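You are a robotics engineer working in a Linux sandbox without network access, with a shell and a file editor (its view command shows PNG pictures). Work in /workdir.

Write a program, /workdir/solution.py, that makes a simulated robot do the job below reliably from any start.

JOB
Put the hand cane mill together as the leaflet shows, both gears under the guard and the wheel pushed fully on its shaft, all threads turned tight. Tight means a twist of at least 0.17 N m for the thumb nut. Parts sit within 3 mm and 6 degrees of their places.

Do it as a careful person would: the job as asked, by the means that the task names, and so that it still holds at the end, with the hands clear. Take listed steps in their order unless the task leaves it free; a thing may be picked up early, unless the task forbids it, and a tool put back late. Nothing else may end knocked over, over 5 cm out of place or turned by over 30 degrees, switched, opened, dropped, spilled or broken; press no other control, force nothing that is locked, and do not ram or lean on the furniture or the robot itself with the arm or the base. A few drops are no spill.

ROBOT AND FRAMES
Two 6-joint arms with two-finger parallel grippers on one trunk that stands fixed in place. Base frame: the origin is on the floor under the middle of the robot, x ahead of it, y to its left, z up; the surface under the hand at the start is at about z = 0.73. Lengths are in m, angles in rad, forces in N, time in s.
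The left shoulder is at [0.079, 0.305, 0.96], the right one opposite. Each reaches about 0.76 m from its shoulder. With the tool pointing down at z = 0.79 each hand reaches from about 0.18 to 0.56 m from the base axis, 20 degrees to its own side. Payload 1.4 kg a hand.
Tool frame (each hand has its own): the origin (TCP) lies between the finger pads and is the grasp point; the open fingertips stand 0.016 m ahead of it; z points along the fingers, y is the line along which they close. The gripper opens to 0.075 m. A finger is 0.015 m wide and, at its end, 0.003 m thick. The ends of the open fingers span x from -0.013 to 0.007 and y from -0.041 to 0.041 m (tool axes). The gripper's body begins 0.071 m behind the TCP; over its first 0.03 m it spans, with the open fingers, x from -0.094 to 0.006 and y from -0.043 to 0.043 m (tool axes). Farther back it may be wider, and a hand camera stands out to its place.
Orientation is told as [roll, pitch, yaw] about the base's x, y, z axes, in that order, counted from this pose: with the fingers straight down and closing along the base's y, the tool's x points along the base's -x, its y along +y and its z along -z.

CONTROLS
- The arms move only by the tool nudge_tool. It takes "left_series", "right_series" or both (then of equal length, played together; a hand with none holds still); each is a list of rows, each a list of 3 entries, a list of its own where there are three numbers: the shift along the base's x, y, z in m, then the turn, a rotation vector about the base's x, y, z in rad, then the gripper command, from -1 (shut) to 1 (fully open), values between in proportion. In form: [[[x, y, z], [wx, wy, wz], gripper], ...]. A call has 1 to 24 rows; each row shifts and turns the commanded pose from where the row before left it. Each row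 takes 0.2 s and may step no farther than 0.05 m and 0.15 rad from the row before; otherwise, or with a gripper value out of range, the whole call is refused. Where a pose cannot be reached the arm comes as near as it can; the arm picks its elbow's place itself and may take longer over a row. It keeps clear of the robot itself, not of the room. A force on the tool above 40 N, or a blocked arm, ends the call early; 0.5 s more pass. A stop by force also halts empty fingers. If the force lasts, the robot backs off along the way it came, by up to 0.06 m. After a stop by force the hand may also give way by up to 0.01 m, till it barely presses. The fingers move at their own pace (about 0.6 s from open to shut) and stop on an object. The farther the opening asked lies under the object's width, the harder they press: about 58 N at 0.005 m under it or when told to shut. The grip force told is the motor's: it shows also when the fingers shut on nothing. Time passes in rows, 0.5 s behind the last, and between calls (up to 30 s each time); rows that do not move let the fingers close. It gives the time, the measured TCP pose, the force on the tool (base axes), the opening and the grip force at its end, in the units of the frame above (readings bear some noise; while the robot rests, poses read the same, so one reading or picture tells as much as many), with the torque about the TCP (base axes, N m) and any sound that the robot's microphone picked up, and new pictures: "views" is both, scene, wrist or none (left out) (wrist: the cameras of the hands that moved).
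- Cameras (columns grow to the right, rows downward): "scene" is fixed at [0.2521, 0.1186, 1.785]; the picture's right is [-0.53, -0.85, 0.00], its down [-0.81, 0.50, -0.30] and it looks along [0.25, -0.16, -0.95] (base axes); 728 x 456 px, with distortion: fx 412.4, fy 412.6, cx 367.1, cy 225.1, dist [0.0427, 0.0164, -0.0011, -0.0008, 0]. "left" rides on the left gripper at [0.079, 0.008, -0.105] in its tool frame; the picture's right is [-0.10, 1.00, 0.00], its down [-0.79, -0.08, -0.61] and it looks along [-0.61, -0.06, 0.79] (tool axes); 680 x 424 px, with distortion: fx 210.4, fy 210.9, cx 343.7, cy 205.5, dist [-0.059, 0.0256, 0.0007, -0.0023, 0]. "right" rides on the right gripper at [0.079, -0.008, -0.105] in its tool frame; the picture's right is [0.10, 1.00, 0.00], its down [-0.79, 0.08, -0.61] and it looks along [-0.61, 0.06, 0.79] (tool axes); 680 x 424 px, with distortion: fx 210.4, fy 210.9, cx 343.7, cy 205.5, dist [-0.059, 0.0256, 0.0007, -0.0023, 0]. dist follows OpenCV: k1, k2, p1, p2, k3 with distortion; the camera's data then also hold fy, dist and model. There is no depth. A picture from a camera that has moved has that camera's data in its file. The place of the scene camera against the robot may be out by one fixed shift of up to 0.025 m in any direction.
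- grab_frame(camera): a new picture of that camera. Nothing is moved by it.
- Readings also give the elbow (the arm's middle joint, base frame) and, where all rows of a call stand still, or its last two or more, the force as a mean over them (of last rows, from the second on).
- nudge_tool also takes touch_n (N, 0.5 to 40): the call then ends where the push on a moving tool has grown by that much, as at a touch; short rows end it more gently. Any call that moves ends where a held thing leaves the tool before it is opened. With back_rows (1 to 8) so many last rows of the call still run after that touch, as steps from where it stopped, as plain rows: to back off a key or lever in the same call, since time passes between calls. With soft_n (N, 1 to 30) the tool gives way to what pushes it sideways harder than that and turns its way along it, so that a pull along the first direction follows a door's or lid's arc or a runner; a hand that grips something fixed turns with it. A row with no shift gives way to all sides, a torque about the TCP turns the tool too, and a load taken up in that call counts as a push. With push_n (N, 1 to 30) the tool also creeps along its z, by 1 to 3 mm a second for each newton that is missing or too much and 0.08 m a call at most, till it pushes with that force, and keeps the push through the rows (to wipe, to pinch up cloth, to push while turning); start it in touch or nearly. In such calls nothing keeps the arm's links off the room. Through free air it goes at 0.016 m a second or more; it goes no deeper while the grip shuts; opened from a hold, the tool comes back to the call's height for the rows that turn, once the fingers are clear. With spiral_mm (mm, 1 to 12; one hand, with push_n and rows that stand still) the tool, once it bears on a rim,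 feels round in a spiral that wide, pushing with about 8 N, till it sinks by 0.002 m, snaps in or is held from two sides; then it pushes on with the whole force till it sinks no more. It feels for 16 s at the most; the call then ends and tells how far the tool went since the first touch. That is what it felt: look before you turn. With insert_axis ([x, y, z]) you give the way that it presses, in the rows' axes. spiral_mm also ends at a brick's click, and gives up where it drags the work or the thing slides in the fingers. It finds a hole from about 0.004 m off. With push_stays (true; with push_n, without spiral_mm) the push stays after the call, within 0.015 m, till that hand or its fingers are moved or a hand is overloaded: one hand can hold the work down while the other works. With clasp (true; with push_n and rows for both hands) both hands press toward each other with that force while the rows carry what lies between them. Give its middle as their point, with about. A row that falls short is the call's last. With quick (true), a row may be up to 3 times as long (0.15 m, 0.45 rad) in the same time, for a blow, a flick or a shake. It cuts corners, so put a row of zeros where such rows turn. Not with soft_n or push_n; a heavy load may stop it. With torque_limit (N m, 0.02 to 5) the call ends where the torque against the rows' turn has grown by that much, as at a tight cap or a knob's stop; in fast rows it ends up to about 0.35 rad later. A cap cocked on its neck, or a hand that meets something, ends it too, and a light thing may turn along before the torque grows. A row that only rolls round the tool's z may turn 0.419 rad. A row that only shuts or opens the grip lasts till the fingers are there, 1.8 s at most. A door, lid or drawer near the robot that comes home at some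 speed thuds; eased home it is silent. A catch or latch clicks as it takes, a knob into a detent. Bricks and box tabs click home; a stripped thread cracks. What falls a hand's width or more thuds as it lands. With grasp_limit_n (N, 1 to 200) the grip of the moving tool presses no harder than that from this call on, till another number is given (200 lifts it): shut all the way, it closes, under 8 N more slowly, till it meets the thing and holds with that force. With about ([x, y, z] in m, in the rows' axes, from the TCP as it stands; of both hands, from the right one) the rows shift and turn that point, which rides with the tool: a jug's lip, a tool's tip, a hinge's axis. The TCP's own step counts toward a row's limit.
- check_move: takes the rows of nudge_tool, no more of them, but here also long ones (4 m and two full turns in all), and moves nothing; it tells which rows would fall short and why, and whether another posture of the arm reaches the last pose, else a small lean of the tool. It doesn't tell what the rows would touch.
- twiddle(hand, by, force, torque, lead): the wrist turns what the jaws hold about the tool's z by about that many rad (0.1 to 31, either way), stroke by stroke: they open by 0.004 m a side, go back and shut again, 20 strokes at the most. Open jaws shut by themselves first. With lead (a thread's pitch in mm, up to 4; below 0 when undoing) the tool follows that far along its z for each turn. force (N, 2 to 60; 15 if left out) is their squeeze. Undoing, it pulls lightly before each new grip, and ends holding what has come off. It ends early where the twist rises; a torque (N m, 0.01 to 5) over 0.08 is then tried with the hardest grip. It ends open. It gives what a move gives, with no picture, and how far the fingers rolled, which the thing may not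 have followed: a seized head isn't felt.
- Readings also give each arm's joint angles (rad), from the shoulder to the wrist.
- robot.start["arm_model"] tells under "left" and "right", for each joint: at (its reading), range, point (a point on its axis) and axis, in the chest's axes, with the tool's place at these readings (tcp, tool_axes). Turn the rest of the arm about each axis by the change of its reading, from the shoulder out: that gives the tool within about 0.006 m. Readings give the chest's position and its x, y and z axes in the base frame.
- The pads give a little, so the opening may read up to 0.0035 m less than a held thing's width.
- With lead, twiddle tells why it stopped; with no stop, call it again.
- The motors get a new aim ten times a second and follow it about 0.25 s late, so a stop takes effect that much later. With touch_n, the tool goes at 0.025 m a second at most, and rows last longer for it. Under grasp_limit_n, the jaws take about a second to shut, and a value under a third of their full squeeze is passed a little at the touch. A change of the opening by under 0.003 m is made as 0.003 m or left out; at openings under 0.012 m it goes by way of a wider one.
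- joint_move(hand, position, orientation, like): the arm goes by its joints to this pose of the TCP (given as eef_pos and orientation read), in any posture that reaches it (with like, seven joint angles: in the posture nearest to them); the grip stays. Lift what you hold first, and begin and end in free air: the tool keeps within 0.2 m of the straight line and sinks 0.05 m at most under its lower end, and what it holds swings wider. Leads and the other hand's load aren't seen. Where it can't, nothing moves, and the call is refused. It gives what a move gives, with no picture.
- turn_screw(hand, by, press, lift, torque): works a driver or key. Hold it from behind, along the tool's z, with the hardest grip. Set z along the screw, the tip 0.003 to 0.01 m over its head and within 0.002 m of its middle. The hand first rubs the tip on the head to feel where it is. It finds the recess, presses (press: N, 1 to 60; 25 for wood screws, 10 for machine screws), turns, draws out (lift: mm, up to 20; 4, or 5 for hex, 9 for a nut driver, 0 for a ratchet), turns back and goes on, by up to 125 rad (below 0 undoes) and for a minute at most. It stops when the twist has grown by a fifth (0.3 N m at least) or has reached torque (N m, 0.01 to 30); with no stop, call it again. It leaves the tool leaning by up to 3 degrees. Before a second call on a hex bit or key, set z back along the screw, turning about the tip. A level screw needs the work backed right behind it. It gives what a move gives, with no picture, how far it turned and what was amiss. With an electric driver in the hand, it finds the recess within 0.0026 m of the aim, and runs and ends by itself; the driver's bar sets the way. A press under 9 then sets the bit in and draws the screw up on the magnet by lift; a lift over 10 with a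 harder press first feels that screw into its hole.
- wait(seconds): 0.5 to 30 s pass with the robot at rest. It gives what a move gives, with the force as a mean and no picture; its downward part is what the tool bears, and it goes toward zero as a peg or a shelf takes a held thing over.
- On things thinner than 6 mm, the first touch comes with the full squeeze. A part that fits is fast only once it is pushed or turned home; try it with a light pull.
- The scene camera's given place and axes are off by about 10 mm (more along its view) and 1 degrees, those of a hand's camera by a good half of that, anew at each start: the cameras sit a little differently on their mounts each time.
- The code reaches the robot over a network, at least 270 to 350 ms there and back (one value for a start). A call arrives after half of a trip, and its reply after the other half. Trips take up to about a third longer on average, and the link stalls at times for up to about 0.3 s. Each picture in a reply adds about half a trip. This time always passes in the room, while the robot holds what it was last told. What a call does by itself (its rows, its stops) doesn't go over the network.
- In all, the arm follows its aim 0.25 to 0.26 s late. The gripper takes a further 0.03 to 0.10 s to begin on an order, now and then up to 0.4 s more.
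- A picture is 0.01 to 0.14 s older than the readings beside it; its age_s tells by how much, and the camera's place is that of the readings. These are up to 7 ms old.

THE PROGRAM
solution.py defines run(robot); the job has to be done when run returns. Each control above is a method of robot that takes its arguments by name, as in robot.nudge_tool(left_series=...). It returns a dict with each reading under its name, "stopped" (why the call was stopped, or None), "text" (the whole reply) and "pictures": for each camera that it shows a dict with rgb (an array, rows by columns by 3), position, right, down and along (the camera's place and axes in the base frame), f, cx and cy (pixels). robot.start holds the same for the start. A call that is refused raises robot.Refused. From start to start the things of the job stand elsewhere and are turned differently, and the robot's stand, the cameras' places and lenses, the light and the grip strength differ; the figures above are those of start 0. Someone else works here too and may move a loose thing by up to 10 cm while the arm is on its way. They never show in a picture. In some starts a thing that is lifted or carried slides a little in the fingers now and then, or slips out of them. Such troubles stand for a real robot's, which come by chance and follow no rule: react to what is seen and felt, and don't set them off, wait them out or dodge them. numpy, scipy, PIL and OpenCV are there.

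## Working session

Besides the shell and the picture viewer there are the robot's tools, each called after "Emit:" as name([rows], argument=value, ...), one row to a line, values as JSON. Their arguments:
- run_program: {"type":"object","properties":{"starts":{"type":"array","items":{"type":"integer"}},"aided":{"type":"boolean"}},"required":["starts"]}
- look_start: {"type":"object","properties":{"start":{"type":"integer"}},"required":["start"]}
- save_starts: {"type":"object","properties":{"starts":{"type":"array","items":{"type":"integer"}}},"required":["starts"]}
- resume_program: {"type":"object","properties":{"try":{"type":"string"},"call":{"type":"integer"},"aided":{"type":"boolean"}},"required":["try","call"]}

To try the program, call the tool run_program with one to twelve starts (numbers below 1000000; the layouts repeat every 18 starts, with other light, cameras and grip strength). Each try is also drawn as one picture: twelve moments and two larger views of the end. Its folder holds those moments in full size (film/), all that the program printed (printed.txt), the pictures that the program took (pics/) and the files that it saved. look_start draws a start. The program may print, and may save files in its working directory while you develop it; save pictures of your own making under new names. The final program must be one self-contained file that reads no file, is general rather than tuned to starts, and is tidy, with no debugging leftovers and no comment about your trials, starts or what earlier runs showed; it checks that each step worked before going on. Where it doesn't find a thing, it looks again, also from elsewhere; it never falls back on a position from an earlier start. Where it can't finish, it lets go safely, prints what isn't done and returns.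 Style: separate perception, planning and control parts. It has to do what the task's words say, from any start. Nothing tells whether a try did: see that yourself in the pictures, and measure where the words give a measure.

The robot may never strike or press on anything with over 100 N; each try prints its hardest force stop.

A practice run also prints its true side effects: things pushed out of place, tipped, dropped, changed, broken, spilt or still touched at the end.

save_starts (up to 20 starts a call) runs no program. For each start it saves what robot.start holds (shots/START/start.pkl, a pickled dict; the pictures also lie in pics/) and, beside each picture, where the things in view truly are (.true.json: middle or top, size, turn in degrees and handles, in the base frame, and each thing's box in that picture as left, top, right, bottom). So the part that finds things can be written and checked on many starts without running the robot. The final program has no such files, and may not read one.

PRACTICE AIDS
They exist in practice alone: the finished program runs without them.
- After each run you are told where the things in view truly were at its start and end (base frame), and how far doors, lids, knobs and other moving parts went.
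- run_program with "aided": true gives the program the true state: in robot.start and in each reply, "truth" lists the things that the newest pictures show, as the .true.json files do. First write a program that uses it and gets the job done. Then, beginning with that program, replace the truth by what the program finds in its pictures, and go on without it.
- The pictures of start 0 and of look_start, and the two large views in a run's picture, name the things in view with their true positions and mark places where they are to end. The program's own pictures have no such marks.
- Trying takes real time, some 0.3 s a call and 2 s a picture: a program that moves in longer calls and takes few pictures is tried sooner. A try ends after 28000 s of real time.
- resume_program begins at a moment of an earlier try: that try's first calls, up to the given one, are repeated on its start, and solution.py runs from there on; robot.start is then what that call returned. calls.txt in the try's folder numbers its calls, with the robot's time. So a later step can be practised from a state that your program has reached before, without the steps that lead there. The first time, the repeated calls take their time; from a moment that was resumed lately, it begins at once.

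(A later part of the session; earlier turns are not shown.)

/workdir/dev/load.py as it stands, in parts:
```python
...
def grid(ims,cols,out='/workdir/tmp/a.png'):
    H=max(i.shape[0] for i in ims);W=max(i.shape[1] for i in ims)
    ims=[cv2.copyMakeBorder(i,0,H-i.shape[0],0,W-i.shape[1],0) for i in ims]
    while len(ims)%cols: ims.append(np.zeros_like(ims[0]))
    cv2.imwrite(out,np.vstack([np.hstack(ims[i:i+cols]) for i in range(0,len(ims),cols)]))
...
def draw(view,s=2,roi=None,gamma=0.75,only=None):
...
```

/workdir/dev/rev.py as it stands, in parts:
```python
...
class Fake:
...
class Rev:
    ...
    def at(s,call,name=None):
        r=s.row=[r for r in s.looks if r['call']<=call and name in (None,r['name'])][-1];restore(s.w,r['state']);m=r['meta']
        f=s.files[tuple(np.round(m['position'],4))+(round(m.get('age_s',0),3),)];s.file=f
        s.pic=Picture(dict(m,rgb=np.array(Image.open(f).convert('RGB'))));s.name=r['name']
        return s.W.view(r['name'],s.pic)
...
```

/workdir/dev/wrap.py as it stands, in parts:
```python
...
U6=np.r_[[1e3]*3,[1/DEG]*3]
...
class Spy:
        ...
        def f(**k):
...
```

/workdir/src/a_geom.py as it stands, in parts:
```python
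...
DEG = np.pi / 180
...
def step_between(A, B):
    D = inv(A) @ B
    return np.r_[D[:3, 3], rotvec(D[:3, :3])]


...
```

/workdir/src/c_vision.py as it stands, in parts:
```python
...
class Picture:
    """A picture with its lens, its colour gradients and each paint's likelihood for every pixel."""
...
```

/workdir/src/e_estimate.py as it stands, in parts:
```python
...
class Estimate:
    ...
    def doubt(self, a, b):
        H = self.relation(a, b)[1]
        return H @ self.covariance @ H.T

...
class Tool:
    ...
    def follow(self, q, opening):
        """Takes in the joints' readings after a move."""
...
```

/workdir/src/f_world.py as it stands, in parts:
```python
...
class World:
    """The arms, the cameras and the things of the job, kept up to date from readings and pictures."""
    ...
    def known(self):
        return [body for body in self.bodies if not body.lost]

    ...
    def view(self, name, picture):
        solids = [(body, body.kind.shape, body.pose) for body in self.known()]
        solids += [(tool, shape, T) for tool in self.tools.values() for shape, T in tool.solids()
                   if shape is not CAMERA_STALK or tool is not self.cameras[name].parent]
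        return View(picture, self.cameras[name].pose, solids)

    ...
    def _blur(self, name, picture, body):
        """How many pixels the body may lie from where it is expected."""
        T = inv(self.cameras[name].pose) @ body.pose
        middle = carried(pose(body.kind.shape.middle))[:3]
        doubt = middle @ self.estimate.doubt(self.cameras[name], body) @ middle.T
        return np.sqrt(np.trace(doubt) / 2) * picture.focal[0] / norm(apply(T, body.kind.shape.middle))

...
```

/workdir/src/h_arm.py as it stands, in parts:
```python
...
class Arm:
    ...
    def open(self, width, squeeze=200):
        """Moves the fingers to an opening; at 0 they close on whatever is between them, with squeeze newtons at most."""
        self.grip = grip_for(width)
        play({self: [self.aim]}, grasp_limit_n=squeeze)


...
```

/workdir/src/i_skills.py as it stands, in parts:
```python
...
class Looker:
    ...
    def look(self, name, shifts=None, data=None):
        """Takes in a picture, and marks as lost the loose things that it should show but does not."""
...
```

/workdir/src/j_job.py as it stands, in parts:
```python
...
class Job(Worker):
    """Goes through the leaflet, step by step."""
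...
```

```bash
cd /workdir; cat src/j_job.py; ls runs/030_start42 runs/030_start42/pics | head -40
```

```text
# ======================================================================================
# The job
# ======================================================================================
Deviation = namedtuple('Deviation', 'rest shift short aside turn')


def deviation(frame, body, seat):
    """How a part differs from the nearest like pose of its seat, in the frame's axes."""
    kind, T = body.kind, inv(frame.pose) @ body.pose
    rests, spin = seat.pose @ kind.twins, Z if kind is WHEEL else kind.spin
    rest = rests[np.argmax(np.einsum('kij,ij->k', rests[:, :3, :3], T[:3, :3]))]
    if spin is not None:
        rest = pose(rest[:3, 3], aligning(T[:3, :3] @ spin, rest[:3, :3] @ spin) @ T[:3, :3])
    shift = apply(T, kind.shape.middle) - apply(rest, kind.shape.middle)
    out = unit(np.array(seat.lead[-1], float)) if seat.depth else Z
    return Deviation(rest, shift, shift @ out, norm(shift - shift @ out * out), norm(rotvec(rest[:3, :3].T @ T[:3, :3])))


def is_home(kind, off):
    """Whether a part is home. A seat guides a part that is fully in, but for the pan, which has play all round."""
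    if kind is PAN:
        return off.short < 1.6 * MM and off.turn < 3 * DEG and (off.aside < 2.1 * MM or norm(off.shift[:2] * (0.3, 1)) < 1.3 * MM)
    return -5 * MM < off.short < 1.9 * MM and off.aside < 3.8 * MM and off.turn < 5 * DEG


class Job(Worker):
    """Goes through the leaflet, step by step."""

    def __init__(self, robot):
        super().__init__(robot)
        self.vain_searches, self.last_trouble = Counter(), ''

    def choose(self, seat):
        """The spare part that best suits a seat: the right way up, and on the seat's side."""
        world = self.world
        side = np.sign((world.frame.pose[:3, :3] @ seat.pose[:3, 3])[1])
        spare = [body for body in world.parts if body.kind is seat.kind and not body.seat]
        return max(spare, key=lambda body: body.pose[2, 2] * seat.pose[2, 2] + side * body.pose[1, 3] - 9 * body.lost)

    def goals(self, seat, twins):
        """The ways into a seat. The wheel's hole has to line up with the flats of its shaft."""
        rests = self.world.shaft.local @ ON_SHAFT if seat.kind is WHEEL else seat.pose @ twins
        return seat_goals(seat, self.world.frame.pose, rests)

    def spots(self, body, count=10):
        return Ground(free_space(self.world, skip=[body]), self.world.trays).spots(body.kind.shape.radius, count)

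    def find_strays(self):
        """Looks for whatever has gone from its place, so that the hands keep clear of it."""
        self.get_free()
        if self.world.frame.lost:
            self.locate_frame()
        for body in self.world.parts:
            if body.lost and self.vain_searches[body] < 2 and not any(arm.load for arm in self.arms):
                self.vain_searches[body] += 1
                self.locate(body)
                del self.vain_searches[body]

    def recover(self, trouble):
        """Notes what has slipped out of the hands."""
        if str(trouble) != self.last_trouble:
            print(f'Trying again: {trouble}.')
        self.last_trouble = str(trouble)
        for arm in self.arms:
            if arm.emptied:
                arm.load.lost = True
                self.world.release(arm.load)
                self.look(arm.side)

    def place_frame(self):
        """Stands the frame where the hands reach all round it."""
        world, frame = self.world, self.world.frame
        for attempt in range(10):
            try:
                self.find_strays()
                space = free_space(world, skip=[frame])
                floor = Ground(space, world.trays)
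                site = work_site(floor, self.arms, frame.pose)
                step = step_between(frame.pose, site)
                if max(norm(step[:2]) / 0.011, abs(step[5]) / (4 * DEG)) < max(attempt / 3, 1):
                    return
                legs = carrying_legs(self.arms, space, frame_path(floor, frame.pose, site))
                if legs is None:
                    raise Trouble('the hands cannot carry the frame')
                self.carry_frame(legs)
            except Trouble as trouble:
                self.recover(trouble)
        raise Trouble('the frame could not be stood in front of the robot')

    def fetch(self, body, seat, tried):
        """Picks a part up with the first grasp of its best route to the seat, and gives the goals of that leg."""
        if seat.kind is WHEEL:
            self.read_shaft()
        frame, poses, space = self.world.frame, Grasps.of(body.kind).poses, free_space(self.world, skip=[body])
        shunned = sum(1.5 * np.exp(-(norm((poses - grasp)[:, :3].reshape(-1, 12)) / 0.6) ** 2) for grasp in tried)
        leads, shift = np.array(seat.lead) * MM, deviation(frame, body, seat).shift
        leads = leads[norm(leads) > norm(shift) + 5 * MM] - shift
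        lift = lifting_way(space, body.kind.shape, body.pose, leads @ frame.pose[:3, :3].T)
        routers = (Router(self.arms, space, body.kind, lift, self.goals(seat, SAME[None]), self.spots(body, count), shunned)
                   for count in (10, 36))
        leg = next(filter(None, map(Router.first_leg, routers)), None) or slanted_leg(self.arms, space, body.kind, lift)
        if leg is None:
            body.lost = True
            raise Trouble(f'there is no way to bring the {body.kind.name} to its seat')
        tried.append(leg.grasp)
        self.pick(body, leg, lift)
        return [leg.goal] if leg.goal else []

    def deliver(self, arm, seat=None, planned=()):
        """Takes the held part to the planned goal or, if the grasp has changed too much, to the next best."""
        body, kind, width = arm.load, arm.load.kind, arm.tool.opening + PAD_GIVE
        space, grasp = free_space(self.world, arm.tool), inv(body.local)

        def choices():
            if planned and not body.lost:
                yield kind, planned
                yield kind, self.goals(seat, kind.twins)
            if not body.lost:
                yield kind, table_goals(kind, self.spots(body))
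            yield None, hanging_goals(kind, body.local, width, self.spots(body))

        for obstacle, goals in choices():
            goal = reachable_goal(arm, space, obstacle, goals, grasp, width)
            if goal:
                return self.set_down(arm, goal.way) if goal.rest is None else self.insert(arm, seat, goal)
        raise Trouble(f'there is no place to put the {kind.name} down')

    def examine(self, body, seat):
        """How a part that has been put in sits. What looks wrong from the hand is looked at from elsewhere too."""
        shifts = {body: [scatter(1.5, 2), scatter((1, 1, 7), 2, body.local[:3, :3]), scatter(6, 8)]}
        arm = min(self.arms, key=lambda arm: norm((arm.tool.pose - body.pose)[:3, 3]))
        fits, used, offs = self.look(arm.side, shifts), [unit(middle_of(body) - apply(arm.tool.pose, EYE))], []
        while True:
            found = fits.get(body, NO_FIT)
            if credible(found) and found.count > 30:
                offs.append(deviation(self.world.frame, body, seat))
                if is_home(body.kind, offs[-1]) or len(offs) > 1 or offs[-1].aside > 12 * MM or body.kind is NUT:
                    return offs[-1]
            if len(used) > 3:
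                break
            try:
                fits, ray = self.inspect(middle_of(body), 0.08, used, shifts)
            except Trouble:
                break
            used.append(ray)
        if not offs:
            body.lost = True
            raise Trouble(f'the {body.kind.name} is not in its seat')
        return offs[-1]

    def finish(self, body, seat):
        """Brings a part that has been put in fully home, if a push or a twist can. Tells whether it is home."""
        for attempt in range(5):
            off = self.examine(body, seat)
            place = apply(body.local, body.kind.shape.middle)
            if body.kind is NUT:
                return off.aside < 4 * MM and off.short < 12 * MM and off.turn < 20 * DEG and self.tighten(body, seat)
            if is_home(body.kind, off):
                return True
            if body.kind is PAN and off.turn < 15 * DEG and abs(off.shift[0]) < 8 * MM and attempt < 4:
                side = np.sign(off.shift[1])
                distance = abs(off.shift[1]) + (attempt > 0 and off.short > 1.6 * MM) * MM
                self.push(body, distance, place + (0, side * 49 * MM, 3 * MM), -side * Y, X, (0.04, 0.02))
            elif body.kind in (HALF, DOUBLE) and off.aside < 4 * MM and off.turn < 8 * DEG and attempt < 2:
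                self.push(body, off.short + MM, place + body.kind.shape.high[2] * Z - 3 * MM * Z, -Z, Y, (0.017,))
            else:
                break
        return False

    def install(self, seat):
        """Works at one step of the leaflet till its part is home."""
        world, body, planned, tried = self.world, self.choose(seat), [], []
        for _ in range(32):
            try:
                self.find_strays()
                arm = next((arm for arm in self.arms if arm.load), None)
                if arm:
                    goals, planned = planned, []
                    self.deliver(arm, seat, goals)
                    continue
                if body.lost:
                    body = self.choose(seat)
                if body.lost:
                    break
                if body.parent is world.frame and self.finish(body, seat):
                    world.constrain(world.frame, body, deviation(world.frame, body, seat).rest, scatter(1.0, 1.0))
                    body.seat = seat
                    return
                planned = self.fetch(body, seat, tried)
            except Trouble as trouble:
                self.recover(trouble)
        raise Trouble(f'the {body.kind.name} could not be put in')

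    def review(self):
        """Looks once more at the parts that nothing holds, and puts right what has shifted."""
        for body in self.world.parts:
            if body.kind in (CHUTE, GUARD, WHEEL):
                seat, body.seat = body.seat, None
                self.install(seat)

    def assemble(self):
        self.survey()
        self.place_frame()
        for seat in LEAFLET:
            self.install(seat)
        self.review()

    def stand_down(self):
        """Puts down what the hands hold, and takes them clear."""
        for _ in range(6):
            try:
                self.get_free()
                for arm in self.arms:
                    if arm.load:
                        self.deliver(arm)
                return self.use(None)
            except Trouble as trouble:
                self.recover(trouble)
        for arm in self.arms:
            if arm.load and arm.tool.pose[2, 3] < TABLE + 0.06:
                arm.open(FULL_OPENING)

    def undone(self):
        return [seat.kind.name for seat in LEAFLET if not any(body.seat is seat for body in self.world.parts)]


def run(robot):
    job = Job(robot)
    try:
        job.assemble()
    except Trouble as trouble:
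        print(f'Giving up: {trouble}.')
    finally:
        job.stand_down()
    print(f'Not put in: {", ".join(job.undone())}.' if job.undone() else 'The mill is put together.')
runs/030_start42:
calls.txt
ck_end.pkl
ck_fail.pkl
ck_survey.pkl
film
film.png
log.pkl
log.txt
pics
printed.txt
solution.py

runs/030_start42/pics:
000_left.json
000_left.png
000_right.json
000_right.png
000_scene.json
000_scene.png
004_right.json
004_right.png
007_right.json
007_right.png
009_right.json
009_right.png
013_left.json
013_left.png
016_left.json
016_left.png
018_left.json
018_left.png
021_left.json
021_left.png
024_left.json
024_left.png
027_left.json
027_left.png
038_scene.json
038_scene.png
```

```bash
cd /workdir; cat src/e_estimate.py; cat dev/load.py; cat > tmp/v.py <<'E'
exec(open('/workdir/dev/rev.py').read())
R=Rev('030_start42')
ims=[]
R.at(0,'left');ims.append(draw(R.W.view(R.name,R.pic),1.3))
for c in (10,12,14):
    v=R.at(c);ims.append(draw(v,1.3))
grid(ims,2)
E
python tmp/v.py
```

```text
# ======================================================================================
# Perception: one joint estimate of the arms' errors, the cameras' places and the things' poses
# ======================================================================================
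class Estimate:
    """An extended Kalman filter whose state is the errors of a tree of nodes."""

    def __init__(self):
        self.nodes, self.covariance = [], np.zeros((0, 0))

    def add(self, node, covariance):
        size = len(self.covariance)
        self.covariance = np.pad(self.covariance, (0, len(covariance)))
        self.covariance[size:, size:] = covariance
        self.nodes.append(node)
        return slice(size, size + len(covariance))

    def relation(self, a, b):
        """The pose of node b in node a (None is the base), and the gradient of its step by the state."""
        if a is None:
            return b.pose, b.gradient()
        T = inv(a.pose) @ b.pose
        return T, b.gradient() - carried(T) @ a.gradient()

    def doubt(self, a, b):
        H = self.relation(a, b)[1]
        return H @ self.covariance @ H.T

    def correct(self, a, b, information, pull, floor):
        """Takes in normal equations on the step of b in a, trusting them no further than the covariance floor."""
        H = self.relation(a, b)[1]
        cross = self.covariance @ H.T
        gain = cross @ np.linalg.inv(np.eye(6) + information @ (H @ cross + floor))
        change = gain @ pull
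        self.covariance -= gain @ information @ cross.T
        self.covariance = (self.covariance + self.covariance.T) / 2
        for node in self.nodes:
            node.absorb(change[node.rows])

    def fade(self, rows, keep, covariance):
        """Keeps a share of what is known of some rows, and adds fresh doubt."""
        self.covariance[rows] *= np.reshape(keep, (-1, 1))
        self.covariance[:, rows] *= keep
        self.covariance[rows, rows] += covariance


class Node:
    """Something that is fixed at an uncertain pose in its parent."""

    def __init__(self, estimate, parent, local, covariance):
        self.estimate, self.parent, self.local = estimate, parent, local
        self.rows = estimate.add(self, covariance)

    @property
    def pose(self):
        return self.local if self.parent is None else self.parent.pose @ self.local

    def gradient(self):
        size = len(self.estimate.covariance)
        J = np.zeros((6, size)) if self.parent is None else carried(self.local) @ self.parent.gradient()
        J[:, self.rows] += np.eye(6)
        return J

    def absorb(self, step):
        self.local = stepped(self.local, step)

    def loosen(self, covariance):
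        self.estimate.fade(self.rows, 1.0, covariance)

    def reset(self, parent, local, covariance):
        self.parent, self.local = parent, local
        self.estimate.fade(self.rows, 0.0, covariance)

    def move_to(self, parent):
        """Hands the node to another parent without moving it."""
        self.local, H = self.estimate.relation(parent, self)
        self.parent, P = parent, self.estimate.covariance
        P[self.rows] = H @ P
        P[:, self.rows] = P @ H.T


class Tool:
    """A hand's true pose. Each joint is off its reading by an offset, its give, its lash and a passing wobble."""
    DEVIATIONS = np.array([[0.5, 0.45, 0.55, 2.4, 2.4, 2.4], [0.05, 0.04, 0.06, 0.35, 0.35, 0.35],
                           [0.1, 0.2, 0.2, 0.3, 0.3, 0.3], [0.09, 0.07, 0.09, 0.2, 0.2, 0.25]]) * DEG

    def __init__(self, estimate, chain):
        self.estimate, self.chain = estimate, chain
        self.errors = np.zeros((4, 6))
        self.rows = estimate.add(self, np.diag(self.DEVIATIONS.ravel() ** 2))
        self.q, self.load, self.opening = None, 0.0, FULL_OPENING
        outward = turns(Z, np.sign(chain.base[1, 3]) * 32 * DEG)
        self.home = chain.solve(pose(chain.base[:3, 3] * (1, 1, 0) + outward @ (0.25, 0, 0.97), outward @ TOOL_DOWN))

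    def follow(self, q, opening):
        """Takes in the joints' readings after a move."""
        if self.q is not None:
            keep = np.exp(-norm(q - self.q) / 0.7)
            self.errors[3] *= keep
            wobble = slice(self.rows.stop - 6, self.rows.stop)
            self.estimate.fade(wobble, keep, np.diag(self.DEVIATIONS[3] ** 2 * (1 - keep ** 2)))
        self.q, self.opening, self.factors = q, opening, self._factors(q)
        self.absorb(np.zeros(24))

    def _factors(self, q):
        torque = self.chain.gravity(q, self.load)
        return np.array([np.ones(6), torque, np.tanh(torque / 0.05), np.ones(6)])

    def absorb(self, change):
        self.errors = self.errors + change.reshape(4, 6)
        self.chain.adjust(self.errors[0])
        self.posture = self.q + (self.errors * self.factors).sum(0)
        self.pose = self.chain.tool(self.posture)

    def gradient(self):
        J, gauge = np.zeros((6, len(self.estimate.covariance))), self.chain.gauge + self.errors[0]
        J[:, self.rows] = np.tile(self.chain.jacobian(self.posture), 4) * self.factors.ravel()
        J[:3, self.rows][:, :6] -= self.pose[:3, :3].T @ self.chain.tool(gauge)[:3, :3] @ self.chain.jacobian(gauge)[:3]
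        return J

    def reading_for(self, posture):
        """What the joints read when the arm truly is in this posture."""
        errors = self.errors * self._factors(posture)
        return posture - errors[:3].sum(0) - errors[3] * np.exp(-norm(posture - self.posture) / 0.7)

    def solids(self, posture=None, opening=None):
        links = self.chain.links(self.posture if posture is None else posture)
        return hand_solids(links[3], opening or self.opening) + [(CAMERA_STALK, links[3])] + list(zip(ARM_LINKS, links))


class Body(Node):
    """A thing of the job. It is lost while its pose is unknown, and unsure when one picture says that it has slid."""

    def __init__(self, estimate, kind):
        super().__init__(estimate, None, SAME, np.zeros((6, 6)))
        self.kind, self.lost, self.unsure, self.seat = kind, True, False, None

    @property
    def held(self):
        return isinstance(self.parent, Tool)
import os;os.environ["OMP_NUM_THREADS"]="1";os.environ["OPENBLAS_NUM_THREADS"]="1"
import glob,pickle,json,time,sys,os
def source(upto='z'): return ''.join(open(f).read() for f in sorted(glob.glob('/workdir/src/*.py')) if os.path.basename(f)[0]<=upto)
for _f in sorted(glob.glob('/workdir/src/*.py')): exec(compile(open(_f).read(),_f,'exec'))
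np.set_printoptions(precision=2,suppress=True,linewidth=170)
U6=np.r_[[1e3]*3,[1/DEG]*3]
def start_of(s): return pickle.load(open(f'/workdir/shots/{s}/start.pkl','rb'))
def truth_of(s): return json.load(open(glob.glob(f'/workdir/shots/{s}/pics/*scene*.true.json')[0]))['things']
def grid(ims,cols,out='/workdir/tmp/a.png'):
    H=max(i.shape[0] for i in ims);W=max(i.shape[1] for i in ims)
    ims=[cv2.copyMakeBorder(i,0,H-i.shape[0],0,W-i.shape[1],0) for i in ims]
    while len(ims)%cols: ims.append(np.zeros_like(ims[0]))
    cv2.imwrite(out,np.vstack([np.hstack(ims[i:i+cols]) for i in range(0,len(ims),cols)]))
KINDS={'cane mill frame':FRAME,'juice pan':PAN,'half bearing':HALF,'double bearing':DOUBLE,'short roller':SHORT,'long roller':LONG,'gear guard':GUARD,'mill top plate':PLATE,'hand wheel':WHEEL,'feed chute':CHUTE,'thumb nut':NUT}
def layout(s):
    T=truth_of(s);g=lambda n:[t for t in T if t['name']==n]
    out=[]
    for tray,n,k,dy in((LEFT_TRAY,'juice pan',PAN,0),(RIGHT_TRAY,'mill top plate',PLATE,0)):
        t=g(n)[0];P=flat_pose(*t['centre'][:2],TABLE+.006,t['yaw']*DEG)@inv([p for kk,p in KIT[tray] if kk is k][0]);out.append([tray,P]);out+=[[kk,P@p] for kk,p in KIT[tray]]
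    t=g('feed chute')[0]
    if t['tilt']>10: [o for o in out if o[0] is CHUTE][0][1]=flat_pose(*t['centre'][:2],t['foot_top_z'][0],t['yaw']*DEG)@CHUTE.beds[2]
    hs=[o for o in out if o[0] is HALF][1:]
    for t in g('half bearing'):
        if t['tilt']<10 and min(norm(o[1][:2,3]-t['centre'][:2]) for o in hs)>.01: out[1][1]=flat_pose(*t['centre'],t['yaw']*DEG)
    t=g('cane mill frame')[0]
    return out,flat_pose(*t['centre'][:2],TABLE,t['yaw']*DEG)
def draw(view,s=2,roi=None,gamma=0.75,only=None):
    pic=view.picture;im=(255*(pic.rgb[...,::-1]/255.)**gamma).astype(np.uint8);flip=pic.width==680
    if flip: im=im[::-1,::-1]
    x0,y0,x1,y1=roi or (0,0,pic.width,pic.height)
    im=cv2.resize(np.ascontiguousarray(im[y0:y1,x0:x1]),None,fx=s,fy=s,interpolation=cv2.INTER_CUBIC);sc=in_camera(view)
    for (own,_,_),(sh,T) in zip(view.solids,sc):
        if sh in ARM_LINKS or sh is PALM or sh is CAMERA_STALK or (only and own not in only): continue
        o=Outline(pic,sh,T,SAME,sc,spacing=1.5 if s>1.5 else 2.5,most=5000)
        if o.count<2: continue
        c=Matches([o],np.zeros((6,6)),False).match(np.zeros(6),0.8)[1]
        for u,cc in zip(o.pixels,c):
            if flip:u=np.array([679,423])-u
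            u=(u-[x0,y0]+0.5)*s-0.5
            cv2.circle(im,(int(u[0]*16),int(u[1]*16)),14 if s>2.5 else 10,(0,255,0) if cc>0.5 else (255,0,255),-1,cv2.LINE_AA,4)
    return im
def given(d): return pose(d['position'],orthonormal(np.c_[d['right'],d['down'],d['along']]))
```

View /workdir/tmp/a.png

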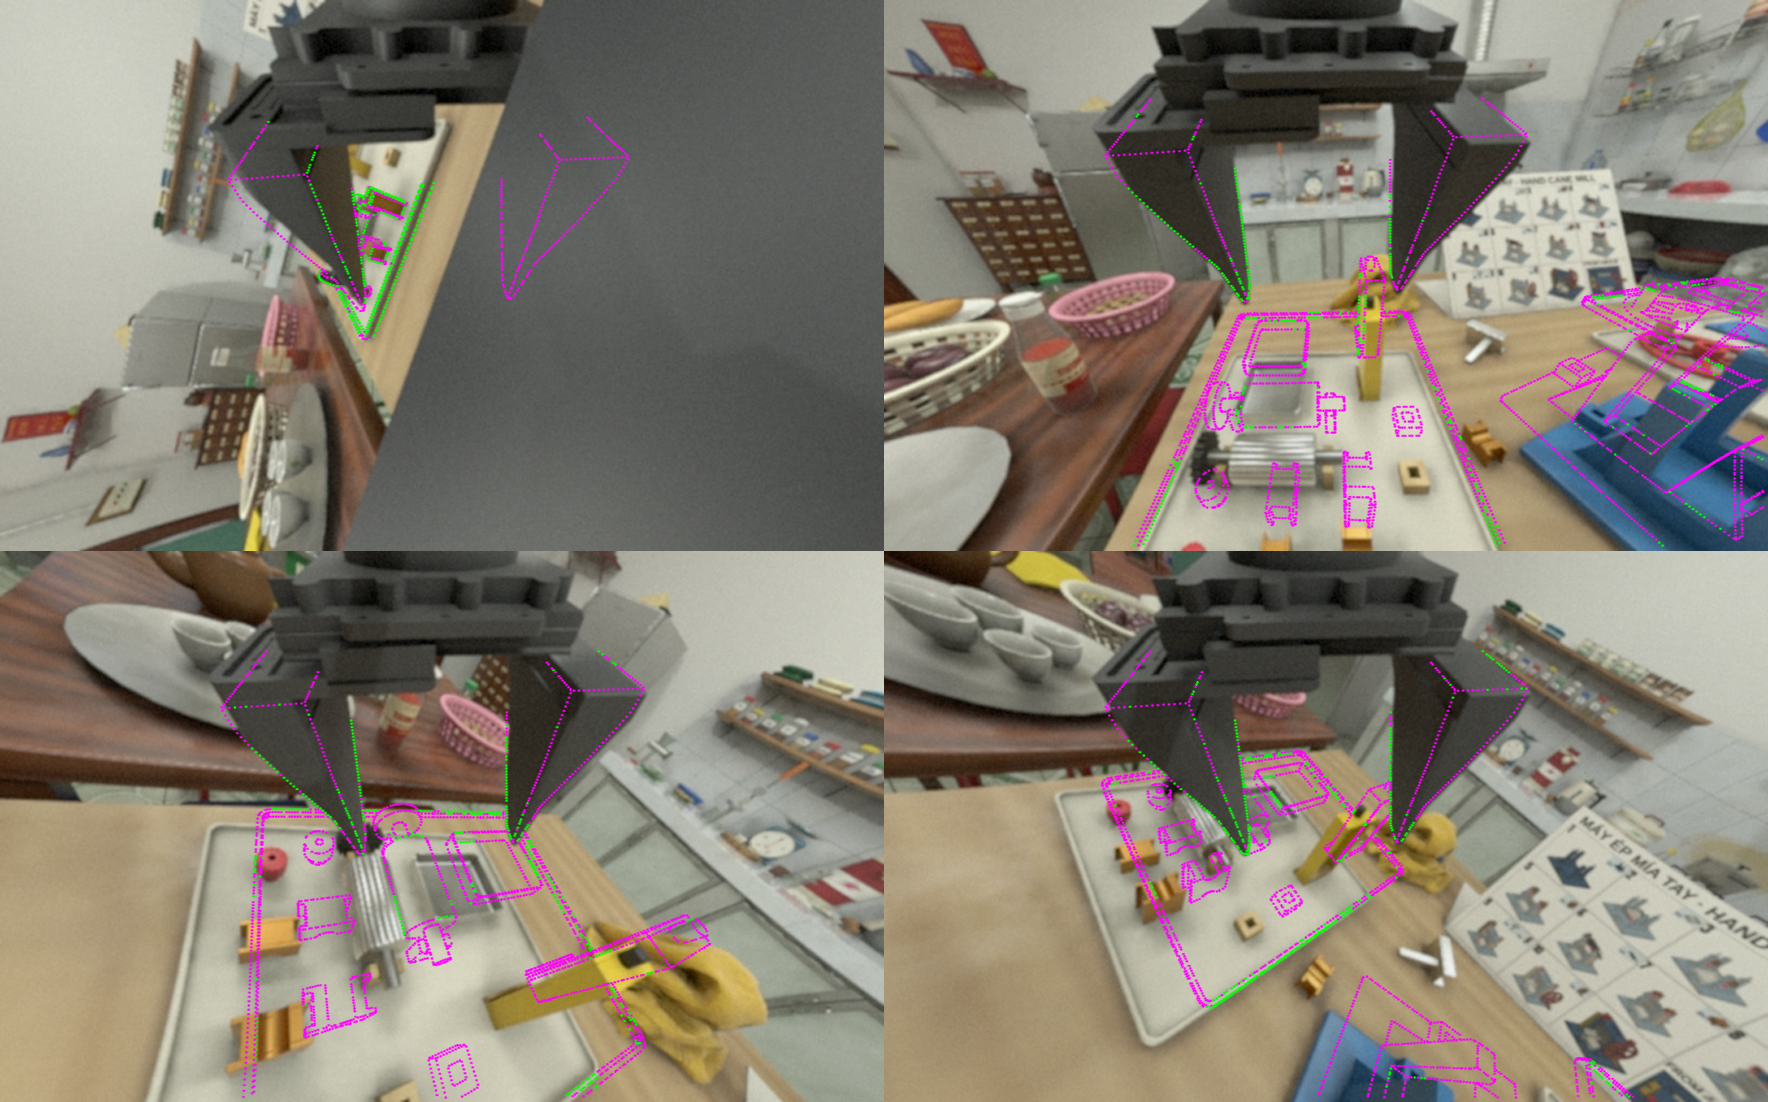

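```bash
cd /workdir; cat > tmp/v.py <<'E'
exec(open('/workdir/dev/rev.py').read())
R=Rev('030_start42')
s=R.L['start']
for k in ('left_eef_pos','left_orientation','left_joint angles','right_eef_pos','right_orientation'): print(k,s[k])
for c in (0,10):
    R.at(c,'left');print(R.W.tools['left'].errors/DEG)
ims=[cv2.imread(R.dir+'/pics/000_%s.png'%n) for n in ('scene','left','right')]
R.at(0,'left');ims.append(draw(R.W.view(R.name,R.pic),3,(200,60,420,280)))
grid(ims,2)
E
python tmp/v.py; for d in runs/029* runs/030*; do echo $d $(sed -n 3,4p $d/log.txt | cut -c1-120 | tr '\n' '|'); done
```

```text
left_eef_pos [0.2506, 0.2445, 0.8267]
left_orientation [0.881, 0.246, -0.668]
left_joint angles [0.88, 0.503, 0.0, 2.271, 0.84, 2.379, 0.297]
right_eef_pos [0.3107, -0.3008, 0.969]
right_orientation [0.005, -0.004, 0.005]
[[ 0.15 -0.01  0.08 -1.45  2.87  3.31]
 [ 0.    0.01  0.01 -0.04 -0.03  0.  ]
 [ 0.    0.03  0.07 -0.06 -0.07  0.03]
 [-0.    0.    0.01  0.03  0.03  0.03]]
[[ 1.77  0.34  1.26 -2.34  1.98  5.35]
 [ 0.    0.03  0.08 -0.29 -0.12  0.  ]
 [ 0.    0.14  0.4  -0.42 -0.31  0.  ]
 [-0.    0.    0.    0.    0.    0.  ]]
runs/029_start22 0 look left lef1:66/279 fra0:72/424 rig2:64/264 lon15:66/51 sho7:63/98 jui8:65/62 dou4:60/66 dou12:61/56 hal3:51/49 ha|0 look right rig2:69/324 fra0:63/421 lef1:69/275 lon15:63/89 top16:70/52 han17:70/129 gea9:68/100 sho7:57/88 dou12:44/|
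runs/029_start23 0 look left lef1:63/319 fra0:61/395 rig2:56/258 sho7:50/74 jui8:74/65 lon15:57/101 han17:62/86 dou4:37/38 top16:63/81 |0 look right rig2:69/392 fra0:64/218 lef1:65/320 lon15:65/87 top16:69/24 han17:71/152 gea9:66/119 sho7:65/93 dou12:59/|
runs/029_start25 0 look left lef1:70/240 fra0:60/408 rig2:65/244 sho7:65/72 jui8:64/37 lon15:65/96 han17:52/68 dou4:37/29 top16:69/82 h|0 look right rig2:71/376 fra0:69/339 lef1:68/333 lon15:74/71 han17:72/147 gea9:65/111 sho7:64/90 dou12:44/51 jui8:69/8|
runs/029_start26 0 look left lef1:60/200 fra0:56/345 rig2:65/215 sho7:58/86 jui8:64/39 lon15:63/78 han17:64/101 top16:76/89 hal5:52/43 |0 look right rig2:71/212 fra0:65/96 lef1:69/321 lon15:69/75 top16:66/20 han17:66/61 gea9:66/107 sho7:61/94 dou12:60/42|
runs/029_start27 0 look left lef1:72/304 fra0:62/373 rig2:68/261 sho7:69/72 gea9:65/28 lon15:64/103 jui8:75/63 han17:63/71 dou4:45/41 t|0 look right rig2:64/375 fra0:61/230 lef1:63/309 lon15:61/76 han17:68/133 gea9:63/112 sho7:59/89 dou12:42/52 jui8:64/8|
runs/029_start28 0 look left lef1:66/209 fra0:64/325 rig2:70/227 sho7:64/43 lon15:66/65 jui8:68/34 han17:59/71 top16:65/52 dou4:47/44 h|0 look right rig2:69/190 fra0:64/375 lef1:69/303 lon15:67/93 top16:77/45 han17:70/65 gea9:69/129 sho7:65/93 jui8:73/81|
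runs/029_start30 0 look left lef1:69/224 fra0:66/377 rig2:68/272 sho7:66/71 jui8:68/33 lon15:63/78 dou4:51/48 han17:65/65 top16:71/66 h|0 look right rig2:66/230 fra0:65/419 lef1:66/302 lon15:64/83 top16:66/44 han17:66/99 gea9:63/119 sho7:66/85 dou12:57/4|
runs/029_start34 0 look left lef1:72/190 fra0:63/254 rig2:73/282 sho7:65/52 lon15:68/87 jui8:64/20 han17:53/72 top16:78/62 dou4:55/38 h|0 look right rig2:70/247 fra0:62/260 lon15:67/71 lef1:71/99 han17:62/49 dou12:65/69 hal13:64/41 hal11:57/49 thu14:73/2|
runs/029_start37 0 look left lef1:69/300 fra0:56/347 rig2:67/268 sho7:69/75 jui8:73/73 lon15:65/95 han17:68/126 dou4:47/38 top16:71/77 |0 look right rig2:73/396 fra0:68/300 lef1:62/336 lon15:70/84 han17:73/152 gea9:70/137 sho7:61/73 dou12:52/55 jui8:66/1|
runs/030_start38 0 look left lef1:67/270 fra0:59/404 sho7:63/66 rig2:66/192 jui8:73/58 dou4:55/52 han17:58/85 hal5:57/40 top16:75/80 ha|0 look right rig2:70/270 fra0:55/63 lef1:63/322 lon15:62/73 top16:71/35 han17:66/94 gea9:63/117 sho7:61/92 dou12:54/47|
runs/030_start39 0 look left lef1:69/217 fra0:67/392 rig2:71/248 sho7:72/66 lon15:66/83 jui8:71/30 han17:58/77 top16:70/67 dou4:51/56 h|0 look right rig2:66/278 fra0:62/371 lef1:64/320 lon15:69/67 top16:67/47 han17:69/124 gea9:60/84 sho7:58/70 dou12:43/3|
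runs/030_start41 0 look left lef1:72/239 fra0:64/393 rig2:70/278 sho7:69/70 jui8:63/33 lon15:66/96 han17:64/100 top16:71/78 hal5:42/33 |0 look right rig2:69/392 fra0:64/230 lef1:60/307 lon15:65/95 han17:71/155 gea9:65/123 sho7:58/93 dou12:35/55 jui8:64/8|
runs/030_start42 0 look left lef1:73/130 sho7:50/35 dou4:50/53 hal5:38/39|0 look right rig2:63/268 fra0:62/265 lef1:62/294 lon15:62/56 han17:63/107 gea9:68/106 sho7:60/79 jui8:67/71 dou12:50/4|
runs/030_start43 0 look left lef1:72/317 fra0:60/407 rig2:67/236 sho7:68/73 gea9:51/31 lon15:69/90 jui8:75/63 han17:55/66 dou4:53/49 to|0 look right rig2:69/281 fra0:64/320 lef1:67/314 lon15:61/79 top16:68/23 han17:69/94 gea9:68/102 sho7:61/88 dou12:41/4|
runs/030_start50 0 look left lef1:71/181 fra0:68/189 rig2:71/273 sho7:73/49 lon15:71/83 han17:53/93 top16:71/59 dou4:52/43 hal5:64/26 h|0 look right rig2:64/191 fra0:68/425 lef1:64/242 lon15:60/95 top16:73/50 han17:65/78 gea9:70/133 sho7:67/73 dou12:42/4|
runs/030_start51 0 look left lef1:69/226 fra0:63/345 rig2:69/257 sho7:63/70 gea9:70/21 lon15:68/87 jui8:77/52 han17:62/98 top16:70/85 d|0 look right rig2:76/202 fra0:63/364 lef1:66/180 lon15:59/30 top16:68/49 gea9:65/102 dou12:57/46 jui8:69/74 hal11:57/4|
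runs/030_start54 0 look left lef1:69/334 fra0:64/443 sho7:67/76 rig2:68/191 jui8:70/73 lon15:55/75 han17:43/50 dou4:59/64 top16:73/78 h|0 look right rig2:67/399 fra0:62/256 lef1:62/328 lon15:73/83 top16:78/23 han17:71/154 gea9:68/125 sho7:61/96 dou12:51/|
runs/030_start55 0 look left lef1:67/339 fra0:52/284 sho7:65/79 rig2:67/265 gea9:55/50 jui8:70/68 dou4:40/62 han17:65/123 top16:66/81 l|0 look right rig2:67/377 fra0:64/270 lef1:66/337 lon15:68/74 han17:66/154 gea9:54/128 sho7:64/93 dou12:58/57 jui8:64/1|
```

View /workdir/tmp/a.png

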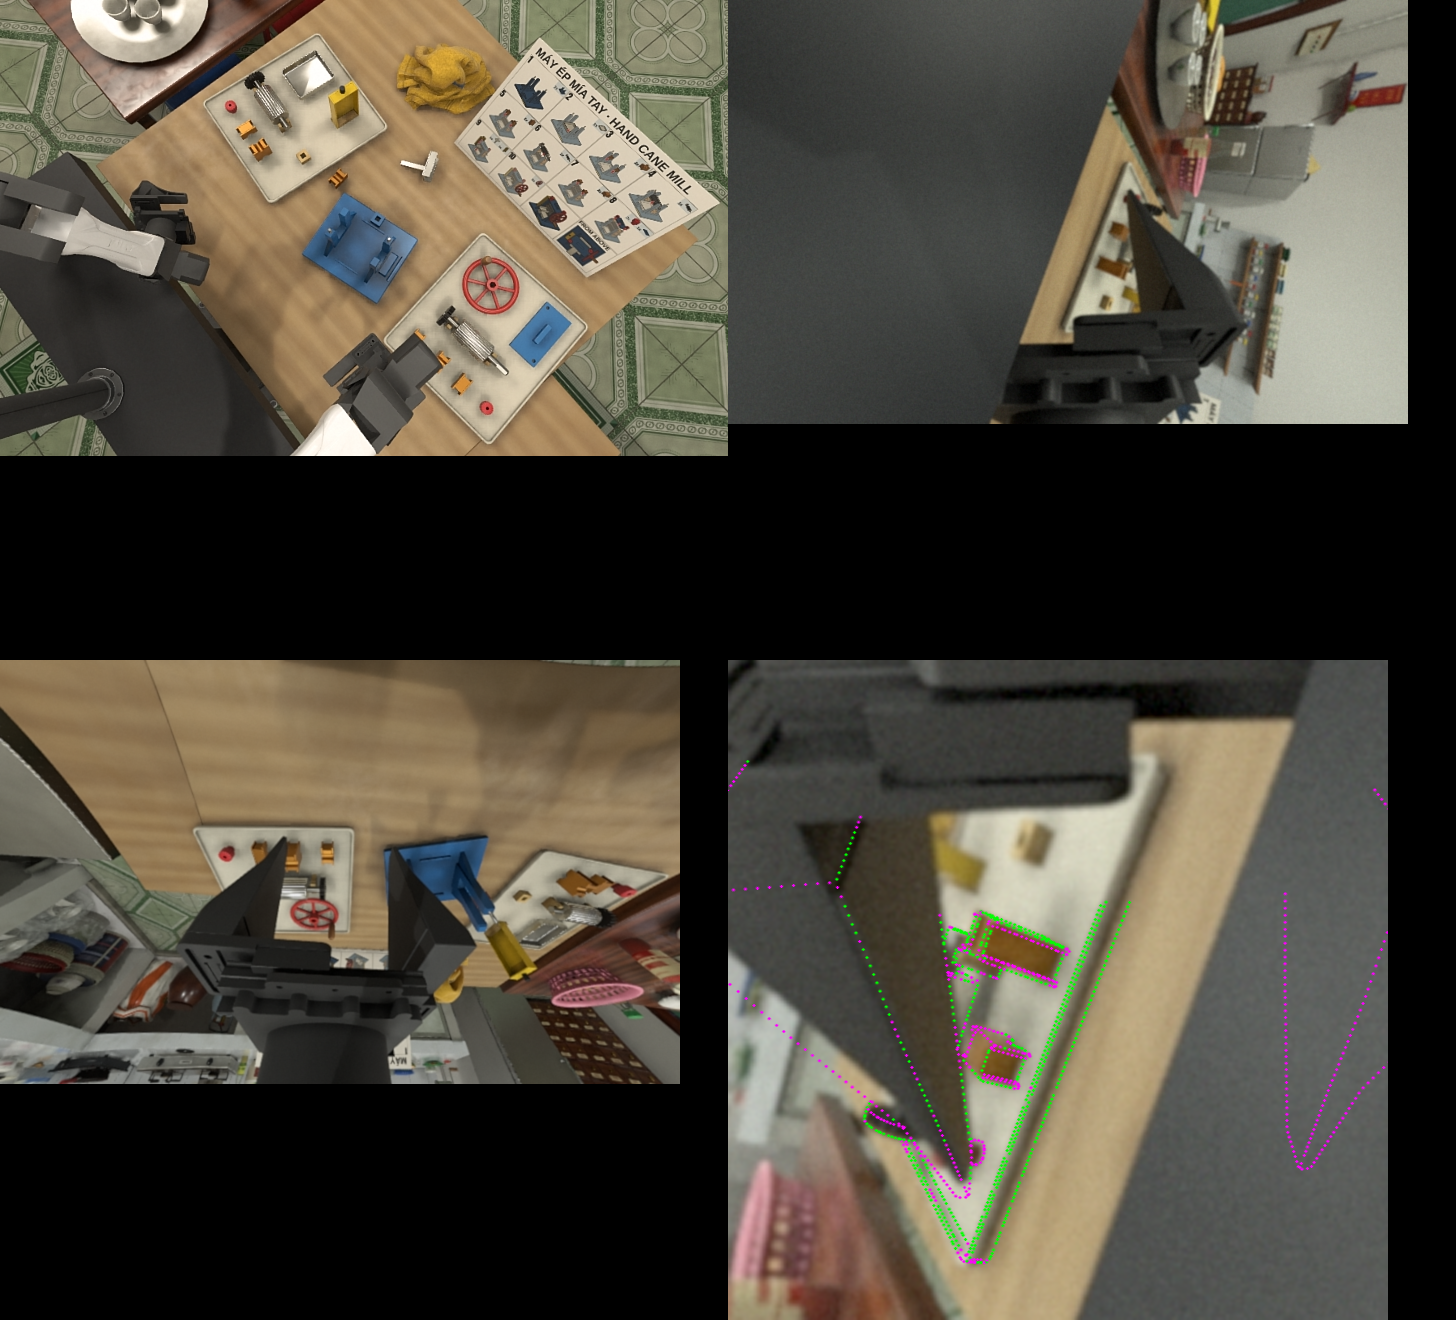

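```bash
cd /workdir; cat > tmp/v.py <<'E'
exec(open('/workdir/dev/rev.py').read())
R=Rev('030_start42')
s=R.L['start']
print(s['left_ft_force'],s['left_torque'],s['left_elbow'])
w=Job(Fake(s));W=w.world
_ti=World.take_in
def ti(self,name,body,found,slack=0.):
    b=self.cameras[name].pose;_ti(self,name,body,found,slack);print('  take_in',name,body.kind.name,'%.2f/%d'%(found.score,found.count),step_between(b,self.cameras[name].pose)*U6, self.tools['left'].errors[0]/DEG) if name=='left' else None
World.take_in=ti
for n in ('scene','left','right'): w.look(n,data=s['pictures'][n]);print(n,W.finger_looks)
ev=sorted([r for r in R.L['rows'] if r['call']>0],key=lambda r:r['call'])
for r in ev:
    if r['call']>10: break
    if r['kind']=='look':
        m=r['meta'];f=R.files[tuple(np.round(m['position'],4))+(round(m.get('age_s',0),3),)]
        d=dict(m,rgb=np.array(Image.open(f).convert('RGB')))
        if r['name']=='left': print('blur',[W._blur('left',Picture(d),b) for b in W.known()]);print(np.sqrt(np.diag(W.estimate.doubt(W.cameras['left'],W.trays[0])))*U6);im0=draw(W.view('left',Picture(d)),1.3)
        fits=w.look(r['name'],data=d);print(r['call'],r['name'],W.finger_looks,[(b.kind.name[:4],round(f.score,2)) for b,f in fits.items() if f.count>20])
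    else: W.follow(r['reply'])
grid([im0,draw(W.view('left',Picture(d)),1.3)],2)
E
python tmp/v.py
```

```text
[3.9, 4.4, -0.7] [0.14, -0.12, 0.07] [0.154, 0.1869, 1.1911]
scene {'left': 0, 'right': 0}
  take_in left left tray 0.57/253 [-10.39  -0.41  -8.61  -1.34   4.45  -1.68] [ 0.15  0.11  0.18 -1.53  2.45  3.24]
  take_in left left tray 0.73/130 [-2.17  0.24  2.15  0.14  0.26  0.23] [ 0.12  0.01  0.09 -1.27  2.75  3.38]
  take_in left short roller 0.50/35 [-0.21  0.15  0.45 -0.06  0.11  0.05] [ 0.13 -0.    0.08 -1.31  2.87  3.38]
  take_in left double bearing 0.50/53 [-0.58 -0.32 -0.13 -0.12  0.01 -0.03] [ 0.15 -0.01  0.08 -1.45  2.87  3.31]
left {'left': 0, 'right': 0}
right {'left': 0, 'right': 1}
3 right {'left': 0, 'right': 2} [('righ', np.float64(0.73)), ('long', np.float64(0.7)), ('hand', np.float64(0.77)), ('top ', np.float64(0.77)), ('doub', np.float64(0.62)), ('half', np.float64(0.58)), ('half', np.float64(0.67)), ('thum', np.float64(0.75))]
5 right {'left': 0, 'right': 2} [('righ', np.float64(0.79)), ('long', np.float64(0.69)), ('top ', np.float64(0.78)), ('hand', np.float64(0.77)), ('doub', np.float64(0.66)), ('half', np.float64(0.53)), ('half', np.float64(0.67))]
7 right {'left': 0, 'right': 2} [('righ', np.float64(0.65)), ('fram', np.float64(0.69)), ('long', np.float64(0.65)), ('hand', np.float64(0.74)), ('top ', np.float64(0.66)), ('doub', np.float64(0.63)), ('half', np.float64(0.67))]
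blur [np.float64(3.3763530589749347), np.float64(3.8129454731814567), np.float64(2.6693234207105996), np.float64(4.473352452350002), np.float64(4.353797652925627), np.float64(4.198152973926022), np.float64(3.994785981271918), np.float64(3.475324289842379), np.float64(3.5109861803647293), np.float64(2.8661378286785397), np.float64(2.7670443748264004), np.float64(2.688656022725736), np.float64(2.623685560947116), np.float64(2.6899283524864526), np.float64(2.5774024954280974), np.float64(2.7024348933629625)]
[4.57 7.31 4.25 0.93 0.53 0.65]
10 left {'left': 1, 'right': 2} [('left', np.float64(0.4)), ('fram', np.float64(0.11)), ('shor', np.float64(0.24)), ('gear', np.float64(0.34)), ('juic', np.float64(0.36)), ('doub', np.float64(0.12)), ('righ', np.float64(0.34)), ('hand', np.float64(0.14)), ('half', np.float64(0.04)), ('thum', np.float64(0.12)), ('top ', np.float64(0.21))]
```

View /workdir/tmp/a.png

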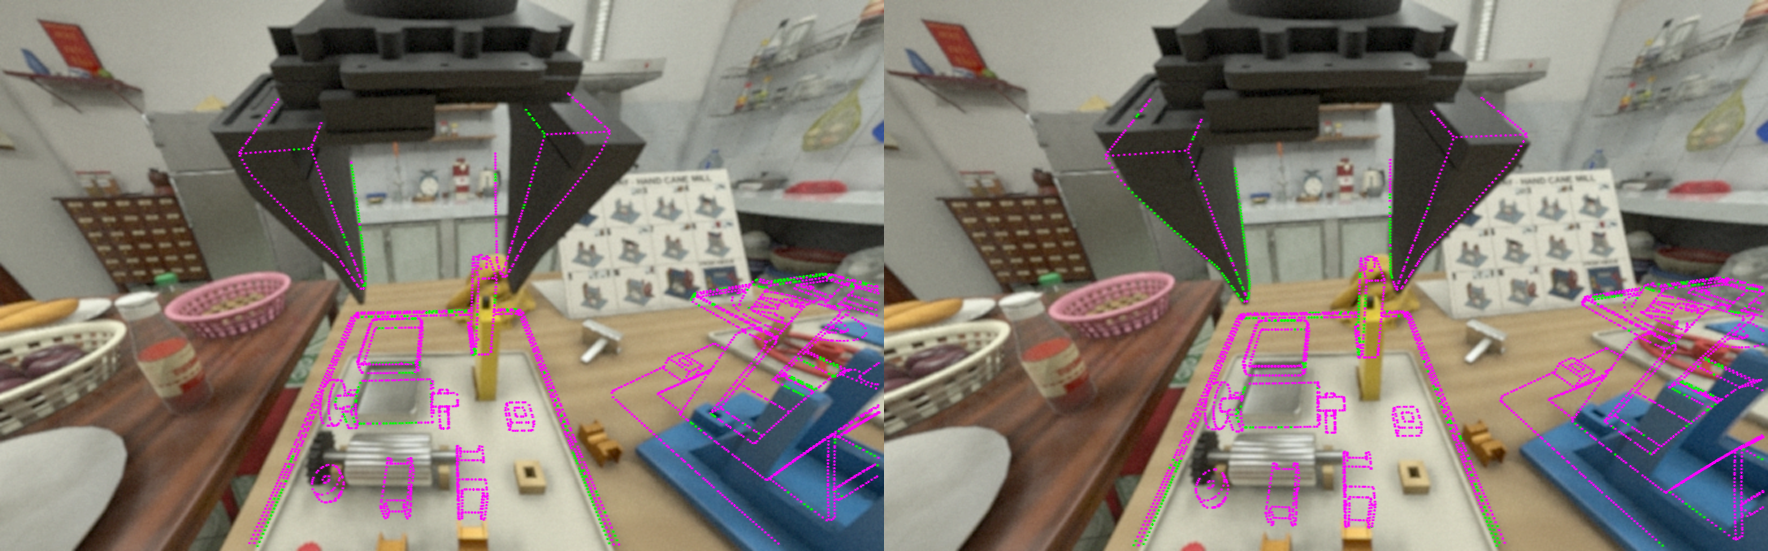

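```bash
cd /workdir; cat > tmp/surv.py <<'E'
exec(open('/workdir/dev/rev.py').read())
import sys
use_start=int(sys.argv[1])
for d in sys.argv[2:]:
    R=Rev(d);s=R.L['start']
    w=Job(Fake(s));W=w.world
    for n in ('scene','left','right')[:3 if use_start else 1]: w.look(n,data=s['pictures'][n])
    ev=sorted([r for r in R.L['rows'] if r['call']>0],key=lambda r:r['call']);n=0;out=[]
    for r in ev:
        if n>=6: break
        if r['kind']=='look':
            m=r['meta'];f=R.files[tuple(np.round(m['position'],4))+(round(m.get('age_s',0),3),)]
            dd=dict(m,rgb=np.array(Image.open(f).convert('RGB')))
            fits=w.look(r['name'],data=dd);n+=r['name']!='scene'
            big=[f for f in fits.values() if f.count>=20]
            out.append('%s%d/%d:%.0f'%(r['name'][0],sum(map(credible,big)),len(big),100*sum(f.score*f.count for f in big)/max(1,sum(f.count for f in big))))
        else: W.follow(r['reply'])
    print(d,' '.join(out),list(W.finger_looks.values()),W.tools['left'].errors[0]/DEG,W.tools['right'].errors[0]/DEG,flush=True)
E
ls runs | grep -E '^02[0-9]|^030' | tr '\n' ' '; (time python tmp/surv.py 0 $(ls runs | grep -E '^030')) 2>&1 | tail -14
```

```text
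020_start1 020_start14 020_start15 020_start2 020_start3 020_start4 020_start6 020_start7 021_start11 021_start13 021_start14 021_start15 021_start2 021_start3 021_start4 021_start6 022_start0 022_start11 022_start13 022_start15 022_start17 022_start2 022_start4 022_start6 023_start11 023_start13 023_start17 023_start19 023_start21 023_start22 023_start32 023_start6 024_start16 025_start17 026_start17 027_start17 028_start17 029_start22 029_start23 029_start25 029_start26 029_start27 029_start28 029_start30 029_start34 029_start37 030_start38 030_start39 030_start41 030_start42 030_start43 030_start50 030_start51 030_start54 030_start55 030_start38 r8/8:73 r7/8:70 r8/8:70 l10/12:63 l10/10:68 l13/13:68 [2, 2] [-0.18 -0.05  0.04  0.71 -0.27 -0.75] [-0.47  0.25 -0.36 -2.24 -2.63 -2.46]
030_start39 r7/7:70 r6/7:68 r8/8:68 l6/7:68 l6/7:68 l11/12:67 [2, 2] [ 0.06  0.03  0.05  1.87 -1.24  0.67] [ 0.   -0.16 -0.06 -1.13  0.28 -1.15]
030_start41 r9/11:65 r11/13:66 r9/9:66 l8/10:65 l6/7:65 l12/12:71 [2, 2] [ 0.26  0.18 -0.02  1.55 -0.18 -0.19] [-0.2  -0.31  0.19  0.82 -1.08  4.17]
030_start42 r8/8:74 r7/7:73 r7/7:66 l9/9:67 l7/7:64 l8/8:65 [2, 2] [ 0.42 -0.58 -0.4  -5.14  3.28  4.85] [-0.49 -0.02  0.12  0.01 -0.23  0.19]
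030_start43 r7/7:68 r5/7:67 r7/8:67 l8/8:69 l7/7:66 l12/13:65 [2, 2] [ 0.23  0.02 -0.05  1.03  0.92 -0.41] [ 0.19 -0.21  0.02  0.54  1.82 -0.42]
030_start50 r7/7:73 r8/8:72 r7/7:67 l10/12:68 l10/10:74 l13/13:70 [2, 2] [ 0.28 -0.07 -0.28  1.9   2.79 -2.53] [ 0.34 -0.04  0.22  3.71  0.55 -2.16]
030_start51 r11/12:68 r12/13:69 r9/9:69 l7/8:67 l6/7:65 l11/11:67 [2, 2] [ 0.28  0.15 -0.16 -3.08  0.    2.46] [-0.26 -0.5  -0.17  1.42 -1.43 -1.7 ]
030_start54 r8/9:70 r9/9:74 r10/10:70 l6/7:64 l6/7:63 l11/12:66 [2, 2] [-0.18  0.01 -0.03 -0.84 -2.   -2.11] [-0.33 -0.32 -0.05  0.52 -1.44  1.93]
030_start55 r7/7:72 r7/7:72 r7/7:70 l6/8:67 l7/7:64 l7/9:64 [2, 2] [-0.01 -0.15 -0.25  1.4   0.73 -3.75] [ 0.11 -0.47 -0.16  0.12  1.4  -3.78]

real	1m20.851s
user	1m19.275s
sys	0m1.995s
```

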